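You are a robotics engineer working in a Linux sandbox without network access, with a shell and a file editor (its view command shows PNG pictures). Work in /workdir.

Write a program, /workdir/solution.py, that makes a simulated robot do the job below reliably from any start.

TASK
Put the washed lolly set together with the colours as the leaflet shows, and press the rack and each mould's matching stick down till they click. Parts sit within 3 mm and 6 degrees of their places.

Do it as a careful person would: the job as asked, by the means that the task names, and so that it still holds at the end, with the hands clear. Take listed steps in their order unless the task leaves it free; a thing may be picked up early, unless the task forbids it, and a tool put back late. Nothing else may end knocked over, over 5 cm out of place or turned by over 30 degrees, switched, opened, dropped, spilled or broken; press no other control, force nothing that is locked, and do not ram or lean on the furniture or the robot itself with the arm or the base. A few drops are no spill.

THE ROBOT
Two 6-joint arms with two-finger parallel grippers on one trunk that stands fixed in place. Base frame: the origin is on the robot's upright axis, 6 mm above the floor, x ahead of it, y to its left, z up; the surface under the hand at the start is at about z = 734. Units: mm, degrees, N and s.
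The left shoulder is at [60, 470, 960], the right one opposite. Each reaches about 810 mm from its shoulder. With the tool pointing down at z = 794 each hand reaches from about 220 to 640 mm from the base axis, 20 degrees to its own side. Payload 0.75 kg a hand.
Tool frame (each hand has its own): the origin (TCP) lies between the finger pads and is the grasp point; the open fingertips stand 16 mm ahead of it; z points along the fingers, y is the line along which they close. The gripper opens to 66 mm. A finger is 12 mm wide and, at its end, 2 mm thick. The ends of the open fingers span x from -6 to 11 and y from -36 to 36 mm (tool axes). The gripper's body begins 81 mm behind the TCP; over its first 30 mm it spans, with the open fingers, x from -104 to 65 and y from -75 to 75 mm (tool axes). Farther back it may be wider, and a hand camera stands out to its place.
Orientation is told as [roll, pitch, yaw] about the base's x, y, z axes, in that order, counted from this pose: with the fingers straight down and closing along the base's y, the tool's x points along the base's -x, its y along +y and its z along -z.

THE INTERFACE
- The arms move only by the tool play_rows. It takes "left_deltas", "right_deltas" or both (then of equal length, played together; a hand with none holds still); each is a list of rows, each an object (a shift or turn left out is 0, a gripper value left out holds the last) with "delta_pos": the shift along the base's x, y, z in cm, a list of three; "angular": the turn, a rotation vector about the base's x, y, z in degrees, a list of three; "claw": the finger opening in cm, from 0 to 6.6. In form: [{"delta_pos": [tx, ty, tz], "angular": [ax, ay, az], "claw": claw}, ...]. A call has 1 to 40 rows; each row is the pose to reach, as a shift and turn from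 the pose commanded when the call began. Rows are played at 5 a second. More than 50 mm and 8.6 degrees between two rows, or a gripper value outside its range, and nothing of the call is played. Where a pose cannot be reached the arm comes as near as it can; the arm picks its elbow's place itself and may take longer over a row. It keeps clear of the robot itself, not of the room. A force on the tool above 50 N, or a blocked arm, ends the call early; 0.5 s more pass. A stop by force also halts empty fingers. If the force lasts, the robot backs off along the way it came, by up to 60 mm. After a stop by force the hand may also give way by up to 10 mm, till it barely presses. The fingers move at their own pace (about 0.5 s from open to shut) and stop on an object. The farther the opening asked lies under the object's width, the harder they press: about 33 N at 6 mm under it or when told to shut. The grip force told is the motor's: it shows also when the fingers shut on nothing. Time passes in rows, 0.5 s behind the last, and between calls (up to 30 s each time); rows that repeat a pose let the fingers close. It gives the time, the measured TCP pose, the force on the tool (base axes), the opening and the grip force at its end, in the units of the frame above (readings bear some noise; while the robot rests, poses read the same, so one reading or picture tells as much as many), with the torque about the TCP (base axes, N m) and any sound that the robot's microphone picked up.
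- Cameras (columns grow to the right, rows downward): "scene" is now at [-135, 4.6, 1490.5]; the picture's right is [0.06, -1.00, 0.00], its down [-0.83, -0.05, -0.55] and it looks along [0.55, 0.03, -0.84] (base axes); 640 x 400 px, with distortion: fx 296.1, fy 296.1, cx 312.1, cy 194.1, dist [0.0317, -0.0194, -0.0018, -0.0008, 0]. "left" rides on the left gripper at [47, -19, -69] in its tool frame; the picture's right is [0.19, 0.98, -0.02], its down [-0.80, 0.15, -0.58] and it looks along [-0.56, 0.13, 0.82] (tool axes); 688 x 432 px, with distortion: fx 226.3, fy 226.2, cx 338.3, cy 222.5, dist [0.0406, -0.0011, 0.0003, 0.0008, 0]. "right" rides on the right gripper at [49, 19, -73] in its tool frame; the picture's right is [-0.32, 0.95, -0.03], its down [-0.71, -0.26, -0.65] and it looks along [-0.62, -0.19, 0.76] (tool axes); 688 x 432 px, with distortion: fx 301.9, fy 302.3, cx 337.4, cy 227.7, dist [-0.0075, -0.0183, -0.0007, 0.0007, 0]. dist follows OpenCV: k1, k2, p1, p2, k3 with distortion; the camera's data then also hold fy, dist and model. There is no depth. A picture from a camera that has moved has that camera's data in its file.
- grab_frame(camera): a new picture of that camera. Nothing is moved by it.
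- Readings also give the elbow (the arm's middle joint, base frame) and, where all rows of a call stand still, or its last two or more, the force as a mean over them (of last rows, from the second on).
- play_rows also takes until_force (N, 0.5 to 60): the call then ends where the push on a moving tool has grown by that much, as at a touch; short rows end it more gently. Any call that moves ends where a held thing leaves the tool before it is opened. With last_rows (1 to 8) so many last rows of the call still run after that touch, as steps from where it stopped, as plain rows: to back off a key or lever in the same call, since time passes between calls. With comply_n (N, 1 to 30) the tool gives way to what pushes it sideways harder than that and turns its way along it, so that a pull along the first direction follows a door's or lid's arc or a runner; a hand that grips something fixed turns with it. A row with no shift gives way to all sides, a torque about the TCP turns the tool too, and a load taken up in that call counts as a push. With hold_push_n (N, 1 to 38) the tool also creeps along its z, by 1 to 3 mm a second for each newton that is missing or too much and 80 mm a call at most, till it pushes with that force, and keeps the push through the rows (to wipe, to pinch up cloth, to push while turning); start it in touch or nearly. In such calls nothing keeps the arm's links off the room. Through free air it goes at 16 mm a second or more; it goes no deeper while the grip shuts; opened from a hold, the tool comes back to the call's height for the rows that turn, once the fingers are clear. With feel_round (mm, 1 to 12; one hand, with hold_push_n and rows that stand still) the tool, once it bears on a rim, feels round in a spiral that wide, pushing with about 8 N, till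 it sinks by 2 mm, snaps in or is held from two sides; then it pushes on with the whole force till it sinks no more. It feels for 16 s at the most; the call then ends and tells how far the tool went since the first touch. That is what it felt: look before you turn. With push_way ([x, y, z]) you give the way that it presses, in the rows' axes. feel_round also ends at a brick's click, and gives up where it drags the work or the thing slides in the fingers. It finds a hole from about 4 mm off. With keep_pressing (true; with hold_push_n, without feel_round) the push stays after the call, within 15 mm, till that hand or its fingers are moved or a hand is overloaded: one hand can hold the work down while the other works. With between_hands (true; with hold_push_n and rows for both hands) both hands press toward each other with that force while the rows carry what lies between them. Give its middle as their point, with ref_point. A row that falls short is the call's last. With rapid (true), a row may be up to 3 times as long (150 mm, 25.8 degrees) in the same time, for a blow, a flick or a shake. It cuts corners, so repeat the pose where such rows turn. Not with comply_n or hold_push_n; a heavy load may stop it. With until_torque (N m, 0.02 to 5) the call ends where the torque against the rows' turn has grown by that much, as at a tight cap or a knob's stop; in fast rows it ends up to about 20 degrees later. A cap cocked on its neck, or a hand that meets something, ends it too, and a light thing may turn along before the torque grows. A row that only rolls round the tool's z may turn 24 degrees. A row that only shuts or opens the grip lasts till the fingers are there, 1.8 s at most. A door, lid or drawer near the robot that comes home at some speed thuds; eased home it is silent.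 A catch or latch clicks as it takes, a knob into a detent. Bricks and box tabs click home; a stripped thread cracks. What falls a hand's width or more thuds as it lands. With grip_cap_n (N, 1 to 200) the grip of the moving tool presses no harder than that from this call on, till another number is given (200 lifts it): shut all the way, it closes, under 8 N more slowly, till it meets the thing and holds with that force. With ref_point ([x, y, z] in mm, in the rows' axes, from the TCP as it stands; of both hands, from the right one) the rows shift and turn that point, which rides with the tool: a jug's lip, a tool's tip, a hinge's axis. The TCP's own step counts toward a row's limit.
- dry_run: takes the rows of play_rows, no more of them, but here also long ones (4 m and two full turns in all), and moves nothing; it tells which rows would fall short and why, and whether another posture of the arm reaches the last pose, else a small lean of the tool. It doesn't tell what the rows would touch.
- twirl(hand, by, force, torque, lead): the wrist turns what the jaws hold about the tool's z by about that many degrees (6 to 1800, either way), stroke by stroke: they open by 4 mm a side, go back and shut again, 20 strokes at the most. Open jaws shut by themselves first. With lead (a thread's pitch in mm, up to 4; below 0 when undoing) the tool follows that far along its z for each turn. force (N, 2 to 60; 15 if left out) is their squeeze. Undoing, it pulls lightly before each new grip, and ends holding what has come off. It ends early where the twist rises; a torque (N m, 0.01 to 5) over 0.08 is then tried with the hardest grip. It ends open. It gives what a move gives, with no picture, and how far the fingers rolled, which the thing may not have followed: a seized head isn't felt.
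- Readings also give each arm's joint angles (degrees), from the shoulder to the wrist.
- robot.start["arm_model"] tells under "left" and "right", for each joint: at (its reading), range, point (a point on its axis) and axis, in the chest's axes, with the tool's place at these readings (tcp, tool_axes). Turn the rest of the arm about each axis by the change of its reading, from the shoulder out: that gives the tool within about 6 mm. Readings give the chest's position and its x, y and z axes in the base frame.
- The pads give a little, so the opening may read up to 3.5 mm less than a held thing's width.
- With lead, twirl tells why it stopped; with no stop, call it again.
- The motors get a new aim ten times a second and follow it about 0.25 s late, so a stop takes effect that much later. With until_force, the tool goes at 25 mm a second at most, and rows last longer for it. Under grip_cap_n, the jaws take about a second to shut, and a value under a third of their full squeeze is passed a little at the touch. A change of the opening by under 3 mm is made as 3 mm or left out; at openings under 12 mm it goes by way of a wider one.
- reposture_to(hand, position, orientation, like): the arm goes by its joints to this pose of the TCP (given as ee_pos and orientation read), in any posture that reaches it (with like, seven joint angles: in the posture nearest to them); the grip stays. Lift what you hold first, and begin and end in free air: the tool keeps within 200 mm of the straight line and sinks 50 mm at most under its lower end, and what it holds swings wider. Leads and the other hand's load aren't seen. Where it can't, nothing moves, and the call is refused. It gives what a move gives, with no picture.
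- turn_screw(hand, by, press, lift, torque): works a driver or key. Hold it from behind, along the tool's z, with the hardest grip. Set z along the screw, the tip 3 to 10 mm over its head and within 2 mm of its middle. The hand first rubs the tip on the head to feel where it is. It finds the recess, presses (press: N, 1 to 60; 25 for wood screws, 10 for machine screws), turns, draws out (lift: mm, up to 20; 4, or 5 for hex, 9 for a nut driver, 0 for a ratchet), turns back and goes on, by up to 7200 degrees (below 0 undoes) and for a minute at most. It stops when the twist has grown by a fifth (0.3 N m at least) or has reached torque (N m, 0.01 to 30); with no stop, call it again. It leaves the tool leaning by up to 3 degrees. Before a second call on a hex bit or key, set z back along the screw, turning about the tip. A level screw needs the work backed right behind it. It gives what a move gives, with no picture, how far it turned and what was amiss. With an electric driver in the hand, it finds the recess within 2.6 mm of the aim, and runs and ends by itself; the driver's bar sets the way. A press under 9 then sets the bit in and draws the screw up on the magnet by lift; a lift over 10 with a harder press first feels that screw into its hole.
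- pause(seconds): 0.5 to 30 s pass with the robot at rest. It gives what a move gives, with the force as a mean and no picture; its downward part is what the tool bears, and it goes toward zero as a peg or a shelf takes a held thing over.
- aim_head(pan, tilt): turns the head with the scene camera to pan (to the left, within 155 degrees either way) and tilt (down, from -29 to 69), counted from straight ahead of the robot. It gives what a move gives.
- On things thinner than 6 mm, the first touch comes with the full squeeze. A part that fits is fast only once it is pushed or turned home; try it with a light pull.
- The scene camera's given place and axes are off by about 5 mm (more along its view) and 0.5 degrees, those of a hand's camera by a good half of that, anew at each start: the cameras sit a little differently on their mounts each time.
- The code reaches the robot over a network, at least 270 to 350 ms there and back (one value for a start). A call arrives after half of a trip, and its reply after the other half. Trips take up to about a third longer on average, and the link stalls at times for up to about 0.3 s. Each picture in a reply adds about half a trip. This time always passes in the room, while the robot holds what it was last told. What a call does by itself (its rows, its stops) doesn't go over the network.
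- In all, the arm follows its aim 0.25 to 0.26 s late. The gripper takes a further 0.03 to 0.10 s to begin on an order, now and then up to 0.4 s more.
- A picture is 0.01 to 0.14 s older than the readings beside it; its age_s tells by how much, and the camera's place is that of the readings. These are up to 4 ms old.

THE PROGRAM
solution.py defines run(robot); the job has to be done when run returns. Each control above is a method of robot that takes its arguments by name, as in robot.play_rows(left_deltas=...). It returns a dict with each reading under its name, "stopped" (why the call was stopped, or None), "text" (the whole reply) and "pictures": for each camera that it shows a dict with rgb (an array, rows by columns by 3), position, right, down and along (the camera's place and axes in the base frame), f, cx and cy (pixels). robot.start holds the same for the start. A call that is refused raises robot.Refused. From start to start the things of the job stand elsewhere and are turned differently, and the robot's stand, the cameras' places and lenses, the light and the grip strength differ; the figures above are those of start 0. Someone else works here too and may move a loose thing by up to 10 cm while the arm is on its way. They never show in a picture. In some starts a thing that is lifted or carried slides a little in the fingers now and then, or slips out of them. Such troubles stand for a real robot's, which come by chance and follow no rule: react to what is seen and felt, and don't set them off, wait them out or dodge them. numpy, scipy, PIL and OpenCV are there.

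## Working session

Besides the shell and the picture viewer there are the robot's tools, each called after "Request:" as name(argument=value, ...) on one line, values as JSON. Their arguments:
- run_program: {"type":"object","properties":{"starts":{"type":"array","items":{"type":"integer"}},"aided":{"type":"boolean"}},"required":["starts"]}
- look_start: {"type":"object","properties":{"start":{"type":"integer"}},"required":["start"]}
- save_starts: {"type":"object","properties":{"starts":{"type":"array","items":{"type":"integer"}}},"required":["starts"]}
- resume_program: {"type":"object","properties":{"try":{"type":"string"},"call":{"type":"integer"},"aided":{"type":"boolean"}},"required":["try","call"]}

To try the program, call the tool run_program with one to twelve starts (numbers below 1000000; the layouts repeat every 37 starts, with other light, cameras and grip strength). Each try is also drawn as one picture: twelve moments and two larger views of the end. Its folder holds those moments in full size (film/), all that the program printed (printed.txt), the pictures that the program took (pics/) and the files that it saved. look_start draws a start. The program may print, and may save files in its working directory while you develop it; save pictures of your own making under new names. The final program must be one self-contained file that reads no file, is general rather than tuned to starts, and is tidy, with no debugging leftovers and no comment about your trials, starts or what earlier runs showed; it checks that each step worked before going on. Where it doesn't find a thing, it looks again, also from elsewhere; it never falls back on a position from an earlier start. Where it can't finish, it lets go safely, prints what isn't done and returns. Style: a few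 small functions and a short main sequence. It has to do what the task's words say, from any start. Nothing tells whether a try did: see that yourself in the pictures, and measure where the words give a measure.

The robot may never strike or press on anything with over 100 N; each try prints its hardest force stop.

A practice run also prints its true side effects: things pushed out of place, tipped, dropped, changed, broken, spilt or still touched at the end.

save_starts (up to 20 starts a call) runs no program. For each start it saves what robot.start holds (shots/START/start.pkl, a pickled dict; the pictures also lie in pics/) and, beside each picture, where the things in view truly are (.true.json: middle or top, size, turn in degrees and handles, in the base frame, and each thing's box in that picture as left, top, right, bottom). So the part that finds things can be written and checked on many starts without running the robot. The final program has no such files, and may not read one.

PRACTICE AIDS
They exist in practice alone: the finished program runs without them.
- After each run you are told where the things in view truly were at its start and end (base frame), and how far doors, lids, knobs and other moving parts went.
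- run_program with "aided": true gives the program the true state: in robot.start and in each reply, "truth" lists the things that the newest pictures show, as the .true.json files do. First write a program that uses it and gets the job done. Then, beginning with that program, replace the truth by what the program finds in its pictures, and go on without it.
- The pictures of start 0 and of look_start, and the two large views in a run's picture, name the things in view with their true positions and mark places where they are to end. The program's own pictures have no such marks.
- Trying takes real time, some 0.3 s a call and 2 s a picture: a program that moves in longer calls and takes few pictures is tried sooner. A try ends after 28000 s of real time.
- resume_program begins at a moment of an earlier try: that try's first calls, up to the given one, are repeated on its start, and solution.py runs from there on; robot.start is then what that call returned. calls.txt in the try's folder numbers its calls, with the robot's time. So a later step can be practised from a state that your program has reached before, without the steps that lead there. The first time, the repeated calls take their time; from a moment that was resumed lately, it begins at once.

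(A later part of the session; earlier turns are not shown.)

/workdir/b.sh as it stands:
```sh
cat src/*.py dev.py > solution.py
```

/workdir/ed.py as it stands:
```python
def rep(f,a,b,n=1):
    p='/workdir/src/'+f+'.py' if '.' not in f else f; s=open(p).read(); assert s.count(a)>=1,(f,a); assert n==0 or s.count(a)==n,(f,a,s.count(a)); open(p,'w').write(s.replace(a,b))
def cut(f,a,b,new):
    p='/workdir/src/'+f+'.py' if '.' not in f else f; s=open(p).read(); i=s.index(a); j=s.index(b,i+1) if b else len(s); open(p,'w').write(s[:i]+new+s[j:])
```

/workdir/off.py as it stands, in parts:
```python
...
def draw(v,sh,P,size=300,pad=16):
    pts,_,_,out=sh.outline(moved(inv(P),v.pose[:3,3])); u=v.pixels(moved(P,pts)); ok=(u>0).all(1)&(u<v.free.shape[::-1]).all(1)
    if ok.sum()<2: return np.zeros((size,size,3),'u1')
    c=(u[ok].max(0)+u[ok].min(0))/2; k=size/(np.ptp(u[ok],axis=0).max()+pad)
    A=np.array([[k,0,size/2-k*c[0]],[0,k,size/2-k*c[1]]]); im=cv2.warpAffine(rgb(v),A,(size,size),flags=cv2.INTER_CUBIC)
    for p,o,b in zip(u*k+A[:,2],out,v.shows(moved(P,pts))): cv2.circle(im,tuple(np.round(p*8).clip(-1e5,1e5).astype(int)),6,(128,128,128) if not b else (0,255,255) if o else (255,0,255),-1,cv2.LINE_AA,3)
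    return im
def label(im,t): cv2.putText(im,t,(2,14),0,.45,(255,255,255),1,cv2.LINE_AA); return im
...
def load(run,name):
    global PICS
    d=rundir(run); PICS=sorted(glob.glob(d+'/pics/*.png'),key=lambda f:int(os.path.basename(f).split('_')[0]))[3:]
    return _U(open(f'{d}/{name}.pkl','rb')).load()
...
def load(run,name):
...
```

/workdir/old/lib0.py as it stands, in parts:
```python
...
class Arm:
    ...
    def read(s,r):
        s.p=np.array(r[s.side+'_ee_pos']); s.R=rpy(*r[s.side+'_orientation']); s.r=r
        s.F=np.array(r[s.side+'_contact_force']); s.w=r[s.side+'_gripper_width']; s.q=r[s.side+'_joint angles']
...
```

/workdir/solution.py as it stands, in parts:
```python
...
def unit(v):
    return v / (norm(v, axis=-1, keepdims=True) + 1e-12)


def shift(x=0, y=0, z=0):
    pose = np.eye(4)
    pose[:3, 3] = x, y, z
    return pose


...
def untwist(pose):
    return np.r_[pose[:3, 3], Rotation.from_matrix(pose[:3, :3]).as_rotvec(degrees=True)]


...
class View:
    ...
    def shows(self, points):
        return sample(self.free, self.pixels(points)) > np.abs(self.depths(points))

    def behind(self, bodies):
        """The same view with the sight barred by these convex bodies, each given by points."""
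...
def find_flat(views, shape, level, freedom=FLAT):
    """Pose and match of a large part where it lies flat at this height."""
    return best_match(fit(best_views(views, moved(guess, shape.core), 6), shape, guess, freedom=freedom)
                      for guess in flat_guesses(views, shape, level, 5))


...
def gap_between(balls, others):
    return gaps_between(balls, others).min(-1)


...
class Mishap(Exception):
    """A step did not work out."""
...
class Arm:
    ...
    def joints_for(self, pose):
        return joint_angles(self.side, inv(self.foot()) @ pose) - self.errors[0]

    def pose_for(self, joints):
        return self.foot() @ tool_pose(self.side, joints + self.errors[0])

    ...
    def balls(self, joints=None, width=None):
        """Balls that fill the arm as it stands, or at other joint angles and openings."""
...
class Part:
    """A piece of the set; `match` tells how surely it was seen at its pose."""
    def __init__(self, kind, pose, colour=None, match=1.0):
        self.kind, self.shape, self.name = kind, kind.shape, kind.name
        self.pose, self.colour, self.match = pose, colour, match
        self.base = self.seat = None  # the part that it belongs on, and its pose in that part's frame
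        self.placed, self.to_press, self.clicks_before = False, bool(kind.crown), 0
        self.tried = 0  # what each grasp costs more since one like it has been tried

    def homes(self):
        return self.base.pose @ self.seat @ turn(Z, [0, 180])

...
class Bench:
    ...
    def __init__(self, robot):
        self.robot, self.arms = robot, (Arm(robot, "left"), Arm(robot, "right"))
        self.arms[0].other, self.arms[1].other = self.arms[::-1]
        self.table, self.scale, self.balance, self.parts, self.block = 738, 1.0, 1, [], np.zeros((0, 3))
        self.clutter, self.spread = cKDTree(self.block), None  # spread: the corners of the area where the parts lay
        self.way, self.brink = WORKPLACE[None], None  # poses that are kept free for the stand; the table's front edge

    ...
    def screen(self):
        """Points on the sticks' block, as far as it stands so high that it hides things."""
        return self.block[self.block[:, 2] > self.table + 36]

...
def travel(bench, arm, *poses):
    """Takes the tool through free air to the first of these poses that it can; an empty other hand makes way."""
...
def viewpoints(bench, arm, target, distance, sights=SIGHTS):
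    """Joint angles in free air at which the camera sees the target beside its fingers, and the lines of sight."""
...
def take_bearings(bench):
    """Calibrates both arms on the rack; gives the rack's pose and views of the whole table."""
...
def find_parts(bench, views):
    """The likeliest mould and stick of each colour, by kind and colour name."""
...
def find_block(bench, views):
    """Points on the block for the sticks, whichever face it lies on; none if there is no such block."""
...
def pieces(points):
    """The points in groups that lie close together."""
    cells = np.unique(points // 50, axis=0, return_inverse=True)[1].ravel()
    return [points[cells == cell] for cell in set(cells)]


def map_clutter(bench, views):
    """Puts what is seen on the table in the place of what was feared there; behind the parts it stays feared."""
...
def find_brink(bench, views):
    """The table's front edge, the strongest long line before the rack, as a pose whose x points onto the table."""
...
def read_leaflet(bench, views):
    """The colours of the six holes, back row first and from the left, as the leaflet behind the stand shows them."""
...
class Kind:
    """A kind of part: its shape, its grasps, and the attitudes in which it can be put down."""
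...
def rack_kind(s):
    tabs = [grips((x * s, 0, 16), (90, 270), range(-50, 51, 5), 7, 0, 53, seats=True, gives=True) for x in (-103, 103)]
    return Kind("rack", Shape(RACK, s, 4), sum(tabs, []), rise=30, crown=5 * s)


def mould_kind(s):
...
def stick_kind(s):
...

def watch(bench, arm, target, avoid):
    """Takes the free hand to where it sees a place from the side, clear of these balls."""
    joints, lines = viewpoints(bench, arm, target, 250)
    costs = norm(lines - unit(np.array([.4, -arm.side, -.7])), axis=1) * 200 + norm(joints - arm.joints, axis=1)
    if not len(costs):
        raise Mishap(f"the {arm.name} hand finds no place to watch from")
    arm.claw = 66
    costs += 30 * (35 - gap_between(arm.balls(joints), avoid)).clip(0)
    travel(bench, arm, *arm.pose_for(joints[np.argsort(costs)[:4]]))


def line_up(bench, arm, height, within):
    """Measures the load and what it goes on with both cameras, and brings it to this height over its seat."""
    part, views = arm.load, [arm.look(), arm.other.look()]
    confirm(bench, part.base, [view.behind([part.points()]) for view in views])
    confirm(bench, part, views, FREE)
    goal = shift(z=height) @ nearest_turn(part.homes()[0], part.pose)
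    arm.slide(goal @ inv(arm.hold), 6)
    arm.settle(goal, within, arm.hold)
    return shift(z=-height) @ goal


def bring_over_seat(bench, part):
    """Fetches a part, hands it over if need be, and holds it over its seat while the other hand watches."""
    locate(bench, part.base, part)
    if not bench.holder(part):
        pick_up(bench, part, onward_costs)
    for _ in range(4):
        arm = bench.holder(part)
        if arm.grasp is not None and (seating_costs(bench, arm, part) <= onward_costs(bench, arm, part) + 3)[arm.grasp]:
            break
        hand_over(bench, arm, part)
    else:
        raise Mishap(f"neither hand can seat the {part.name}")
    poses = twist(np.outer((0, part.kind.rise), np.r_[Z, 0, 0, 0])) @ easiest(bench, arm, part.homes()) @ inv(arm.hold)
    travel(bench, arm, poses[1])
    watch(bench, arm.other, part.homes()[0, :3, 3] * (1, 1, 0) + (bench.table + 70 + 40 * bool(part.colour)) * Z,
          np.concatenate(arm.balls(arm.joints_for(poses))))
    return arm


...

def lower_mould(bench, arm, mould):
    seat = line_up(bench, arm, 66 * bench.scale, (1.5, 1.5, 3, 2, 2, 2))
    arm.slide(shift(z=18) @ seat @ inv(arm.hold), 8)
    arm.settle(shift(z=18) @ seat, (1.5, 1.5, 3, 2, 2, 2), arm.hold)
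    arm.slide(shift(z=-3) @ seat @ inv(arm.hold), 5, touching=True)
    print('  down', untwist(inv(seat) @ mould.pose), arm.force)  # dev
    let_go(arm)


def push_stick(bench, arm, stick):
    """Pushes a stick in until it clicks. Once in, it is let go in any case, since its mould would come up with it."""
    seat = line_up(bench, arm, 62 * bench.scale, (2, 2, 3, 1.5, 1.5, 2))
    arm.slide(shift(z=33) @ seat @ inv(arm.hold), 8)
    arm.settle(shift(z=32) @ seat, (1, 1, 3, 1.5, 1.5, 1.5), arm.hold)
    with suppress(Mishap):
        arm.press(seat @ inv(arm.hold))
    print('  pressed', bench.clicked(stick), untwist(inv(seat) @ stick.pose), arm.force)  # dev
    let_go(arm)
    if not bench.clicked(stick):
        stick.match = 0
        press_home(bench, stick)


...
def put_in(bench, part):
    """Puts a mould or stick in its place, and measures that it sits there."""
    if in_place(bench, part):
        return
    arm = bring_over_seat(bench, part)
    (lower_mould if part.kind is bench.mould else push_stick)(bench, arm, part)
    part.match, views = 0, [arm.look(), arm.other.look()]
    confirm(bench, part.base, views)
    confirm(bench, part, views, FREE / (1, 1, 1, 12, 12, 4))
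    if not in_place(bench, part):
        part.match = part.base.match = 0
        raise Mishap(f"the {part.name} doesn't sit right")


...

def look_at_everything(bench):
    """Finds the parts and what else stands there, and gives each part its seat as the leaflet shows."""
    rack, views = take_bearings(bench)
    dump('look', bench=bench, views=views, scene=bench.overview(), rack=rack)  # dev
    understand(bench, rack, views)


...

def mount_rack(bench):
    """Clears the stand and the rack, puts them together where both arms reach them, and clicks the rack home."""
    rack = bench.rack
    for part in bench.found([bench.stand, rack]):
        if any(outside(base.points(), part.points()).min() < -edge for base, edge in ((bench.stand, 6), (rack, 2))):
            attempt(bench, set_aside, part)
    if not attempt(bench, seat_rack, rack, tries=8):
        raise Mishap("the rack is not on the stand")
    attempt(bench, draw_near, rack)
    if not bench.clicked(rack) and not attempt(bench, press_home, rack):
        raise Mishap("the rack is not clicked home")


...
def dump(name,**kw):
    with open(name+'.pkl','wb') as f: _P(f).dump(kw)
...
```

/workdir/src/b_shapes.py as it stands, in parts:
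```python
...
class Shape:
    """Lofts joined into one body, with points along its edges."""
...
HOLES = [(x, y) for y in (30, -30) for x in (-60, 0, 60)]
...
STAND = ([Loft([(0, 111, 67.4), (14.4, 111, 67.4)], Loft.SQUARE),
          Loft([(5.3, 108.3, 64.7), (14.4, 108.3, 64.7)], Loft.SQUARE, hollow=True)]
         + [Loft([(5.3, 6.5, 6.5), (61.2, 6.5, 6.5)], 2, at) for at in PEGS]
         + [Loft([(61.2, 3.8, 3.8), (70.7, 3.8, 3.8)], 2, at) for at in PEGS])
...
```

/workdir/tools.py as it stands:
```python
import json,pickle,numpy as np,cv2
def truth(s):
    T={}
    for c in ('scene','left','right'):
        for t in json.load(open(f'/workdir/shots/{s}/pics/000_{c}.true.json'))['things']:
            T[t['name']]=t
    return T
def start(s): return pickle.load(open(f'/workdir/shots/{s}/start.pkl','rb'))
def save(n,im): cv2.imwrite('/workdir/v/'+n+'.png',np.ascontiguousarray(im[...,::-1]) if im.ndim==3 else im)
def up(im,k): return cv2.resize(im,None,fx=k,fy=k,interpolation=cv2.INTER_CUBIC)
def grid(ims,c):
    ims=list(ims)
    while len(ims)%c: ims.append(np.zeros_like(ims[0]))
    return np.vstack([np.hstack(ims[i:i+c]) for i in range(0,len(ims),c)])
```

```bash
cd /workdir && cat > t11.py <<'E'
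from off import *
ims=[]
for n in (114,122,152,188,246,284):
    d=load('033_63',f'see{n}stand'); ims.append(label(draw(d['views'][1],d['shape'],d['pose'],440,20),str(n)))
save('a',grid(ims,3))
E
python t11.py; grep -h "see stand" runs/03[123]_*/log.txt | awk '{print $4}' | sort | uniq -c | tr '\n' ' '; for d in runs/03[0123]_*; do echo -n "$(basename $d | sed s/start//):$(grep -c '^  rack \[' $d/log.txt 2>/dev/null) "; done
```

```text
      2 0.84       2 0.85       2 0.86       2 0.87       4 0.88       2 0.89       6 0.9       4 0.91      15 0.92      16 0.93      10 0.94       7 0.95       3 0.96       3 0.97 030_10:1 030_11:1 030_12:1 030_13:1 030_14:1 030_15:1 030_26:1 030_31:1 030_8:1 030_9:1 031_14:1 031_16:1 031_17:1 031_18:1 031_20:1 031_23:5 031_24:1 031_25:1 031_28:1 031_9:1 032_14:1 032_28:6 032_29:1 032_32:1 032_49:1 032_50:1 032_59:1 032_63:11 032_9:1 033_14:1 033_37:1 033_39:1 033_40:1 033_41:1 033_42:1 033_43:1 033_59:1 033_63:26 033_71:1 
```

View /workdir/v/a.png

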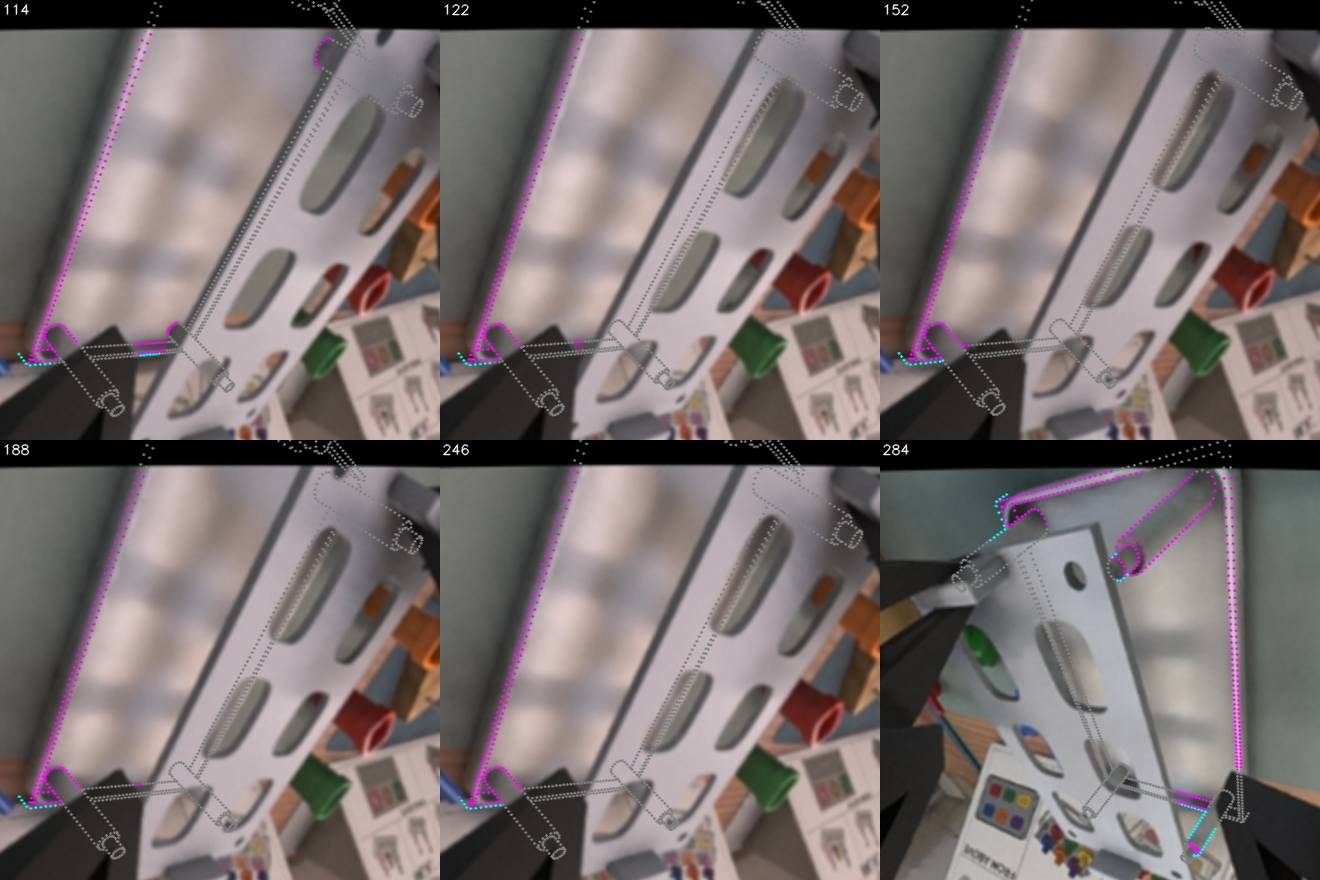

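```bash
cd /workdir && cp -r src old/src_v7 && cat > e3.py <<'E'
from ed import *
cut('i_build','def watch(','def line_up(','''def watch(bench, arm, part, avoid):
    """Takes the free hand to where it sees a part's seat from the side, clear of these balls; each time elsewhere."""
    target = np.r_[part.homes()[0, :2, 3], bench.table + (110 if part.colour else 70)]
    joints, lines = viewpoints(bench, arm, target, 250)
    if not len(joints):
        raise Mishap(f"the {arm.name} hand finds no place to watch from")
    arm.claw = 66
    costs = norm(lines - unit(np.array([.4, -arm.side, -.7])), axis=1) * 200 + norm(joints - arm.joints, axis=1)
    costs += 30 * (35 - gap_between(arm.balls(joints), avoid)).clip(0)
    costs += sum(200 * (norm(joints - earlier, axis=1) < 40) for earlier in part.watched)
    travel(bench, arm, *arm.pose_for(joints[np.argsort(costs)[:4]]))
    part.watched.append(arm.joints)


''')
rep('i_build','''    watch(bench, arm.other, part.homes()[0, :3, 3] * (1, 1, 0) + (bench.table + 70 + 40 * bool(part.colour)) * Z,
          np.concatenate(arm.balls(arm.joints_for(poses))))''','''    watch(bench, arm.other, part, np.concatenate(arm.balls(arm.joints_for(poses))))''')
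rep('f_bench','''        self.tried = 0  # what each grasp costs more since one like it has been tried
''','''        self.tried = 0  # what each grasp costs more since one like it has been tried
        self.watched = []  # joint angles from which a hand has watched it go to its seat
''')
rep('f_bench','''        self.table, self.scale, self.balance, self.parts, self.block = 738, 1.0, 1, [], np.zeros((0, 3))
''','''        self.table, self.scale, self.balance, self.middle = 738, 1.0, 1, 0  # rough values until they are measured
        self.stand = self.rack = self.mould = self.stick = None  # two parts and two kinds of parts
        self.parts, self.moulds, self.sticks, self.block = [], [], [], np.zeros((0, 3))
''')
cut('z_main','def look_at_everything','def mount_rack','''def find_set(bench, rack, views):
    """Finds the stand, the sticks' block, the moulds and the sticks; gives the last two by kind and colour name."""
    scale, stand = bench.scale, Kind("stand", Shape(STAND, bench.scale, 4))
    pose, match = find_flat(views, stand.shape, bench.table)
    bench.stand, bench.rack = Part(stand, pose, None, match), Part(rack_kind(scale), rack)
    bench.mould, bench.stick, bench.block = mould_kind(scale), stick_kind(scale), find_block(bench, views)
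    for view in views:
        view.free = view.behind(pieces(bench.screen())).free
    parts = find_parts(bench, views)
    bench.parts = [bench.stand, bench.rack, *parts.values()]
    print([(p.name, round(float(p.match), 2)) for p in bench.parts])  # dev
    return parts


def look_at_everything(bench):
    """Finds the parts and what else stands there, and gives each part its seat as the leaflet shows."""
    rack, views = take_bearings(bench)
    dump('look', bench=bench, views=views, scene=None, rack=rack)  # dev
    parts = find_set(bench, rack, views)
    order, bench.brink = read_leaflet(bench, views), find_brink(bench, views)
    map_clutter(bench, views)
    bench.rack.base, bench.rack.seat = bench.stand, shift(z=59.8 * bench.scale)
    bench.moulds, bench.sticks = ([parts[kind, name] for name in order] for kind in (bench.mould, bench.stick))
    for hole, mould, stick in zip(np.multiply(HOLES, bench.scale), bench.moulds, bench.sticks):
        mould.base, mould.seat = bench.rack, shift(*hole, -51.7 * bench.scale)
        stick.base, stick.seat = bench.rack, shift(*hole, 18 * bench.scale)


''')
E
python e3.py; cat > f.sh <<'E'
cat src/*.py | grep -v '# dev$' > solution.py
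E
sh f.sh; python - <<'E'
import ast,re,collections
s=open('/workdir/solution.py').read(); t=ast.parse(s)
W=collections.Counter(re.findall(r'\w+',s))
for n in ast.walk(t):
    if isinstance(n,(ast.FunctionDef,ast.ClassDef)) and W[n.name]<2: print('unused',n.name)
    if isinstance(n,ast.Name) and isinstance(n.ctx,ast.Store) and W[n.id]<2: print('unused',n.id)
    if isinstance(n,ast.Attribute) and isinstance(n.ctx,ast.Store) and W[n.attr]<2: print('unused',n.attr)
    if isinstance(n,ast.alias) and W[(n.asname or n.name)]<2: print('unused',n.name)
    if isinstance(n,ast.FunctionDef):
        st={x.id for x in ast.walk(n) if isinstance(x,ast.Name) and isinstance(x.ctx,ast.Store)}|{a.arg for a in n.args.args}
        ld={x.id for x in ast.walk(n) if isinstance(x,ast.Name) and isinstance(x.ctx,ast.Load)}
        if st-ld-{'_','self'}: print(n.name,st-ld)
print(len(s.split('\n')),max(map(len,s.split('\n'))),[l for l in s.split('\n') if 'print(' in l or 'REC' in l or 'dump' in l or 'open(' in l])
E
sed -n 1,76p src/b_shapes.py
```

```text
lower_mould {'mould'}
1891 120 ['            print(mishap)', '        print("Stopped:", mishap)', '    print(f"Not in place: {missing or \'all parts\'}" if missing or not bench.parts else "The lolly set is put together.")']
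# ---------------------------------------------------------------- shapes of the parts


class Loft:
    """Solid or cavity through rings (z, half length, half width); power 2 is round, SQUARE has corners."""

    SQUARE = 60

    def __init__(self, rings, power=2, at=(0, 0), hollow=False):
        self.rings, self.power, self.at, self.hollow = np.array(rings, float), power, np.array(at, float), hollow

    def scaled(self, scale):
        return Loft(self.rings * scale, self.power, self.at * scale, self.hollow)

    def edges(self):
        """For each edge: its two ends and the normals of the two faces that meet there."""
        if self.power == self.SQUARE:
            outline = np.array([[1., 1], [-1, 1], [-1, -1], [1, -1]])
        else:
            angles = np.linspace(0, 2 * np.pi, 32 if self.rings[:, 1].max() > 8 else 16, endpoint=False)
            outline = np.c_[np.cos(angles), np.sin(angles)]
            outline /= norm(outline, self.power, axis=1, keepdims=True)
        start = np.array([np.c_[outline * (a, b) + self.at, np.full(len(outline), z)] for z, a, b in self.rings])
        end = np.roll(start, -1, 1)
        sides = unit(np.cross(end[1:] - start[:-1], start[1:] - end[:-1])) * (-1 if self.hollow else 1)
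        top = np.zeros_like(start[:1]) + Z
        faces = np.concatenate([-top, sides, top])
        around = np.stack([start, end, faces[:-1], faces[1:]], 2)
        along = np.stack([start[:-1], start[1:], sides, np.roll(sides, 1, 1)], 2)
        return np.concatenate([around, along]).reshape(-1, 4, 3)

    def holds(self, points, margin):
        z, a, b = self.rings.T
        x, y = np.abs(points[:, :2] - self.at).T
        inside = (points[:, 2] > z[0] - margin) & (points[:, 2] < z[-1] + margin)
        inside &= (x < a.max() + margin) & (y < b.max() + margin)
        height = points[inside, 2]
        x, y = x[inside] / (np.interp(height, z, a) + margin), y[inside] / (np.interp(height, z, b) + margin)
        inside[inside] = x ** self.power + y ** self.power < 1
        return inside


class Shape:
    """Lofts joined into one body, with points along its edges."""

    def __init__(self, lofts, scale=1.0, seen_above=-np.inf):
        self.lofts = [loft.scaled(scale) for loft in lofts]
        edges = np.concatenate([loft.edges() for loft in self.lofts])
        counts = np.ceil(norm(edges[:, 1] - edges[:, 0], axis=1) / 3.1 / scale).astype(int)
        share = np.concatenate([(np.arange(n) + .5) / n for n in counts])[:, None]
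        start, end, self.left_normals, self.right_normals = np.repeat(edges, counts, 0).transpose(1, 0, 2)
        self.points, self.tangents = start + share * (end - start), unit(end - start)
        self.wanted = self.points[:, 2] > seen_above * scale
        self.sharp = (self.left_normals * self.right_normals).sum(1) < .4
        self.outlines = {}
        outward = unit(self.left_normals + self.right_normals)
        spread = np.unique(np.round(self.points / 8), axis=0, return_index=True)[1]
        self.core, halo = (self.points - 1.5 * outward)[spread], (self.points + 6 * outward)[spread]
        self.halo = halo[~np.any([loft.holds(halo, 3) for loft in self.lofts], 0)]
        self.middle = self.points.mean(0)

    def holds(self, points, margin=0.0):
        inside = np.zeros(len(points), bool)
        for loft in self.lofts:
            if loft.hollow:
                inside[inside] = ~loft.holds(points[inside], -margin)
            else:
                inside |= loft.holds(points, margin)
        return inside

    def hides(self, points, eye, margin=-.3, steps=np.arange(2, 140, 2)):
        """Which of the points have the body between them and the eye."""
        probes = (points[:, None] + unit(eye - points)[:, None] * steps[:, None]).reshape(-1, 3)
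        hit = ((probes > self.points.min(0) - margin) & (probes < self.points.max(0) + margin)).all(1)
        hit[hit] = self.holds(probes[hit], margin)
        return hit.reshape(len(points), len(steps)).any(1)
```

```bash
cd /workdir && cat > e4.py <<'E'
from ed import *
rep('i_build','def lower_mould(bench, arm, mould):\n','def lower_mould(bench, arm):\n    """Lowers the held mould into its hole until it hangs there."""\n')
rep('i_build',"untwist(inv(seat) @ mould.pose)","untwist(inv(seat) @ arm.load.pose)")
rep('i_build','def push_stick(bench, arm, stick):','def push_stick(bench, arm):')
rep('i_build','    seat = line_up(bench, arm, 62 *','    stick, seat = arm.load, line_up(bench, arm, 62 *')
rep('i_build','else push_stick)(bench, arm, part)','else push_stick)(bench, arm)')
E
python e4.py && sh b.sh && python -c "import ast;ast.parse(open('solution.py').read())"
```

```text
(no output)
```

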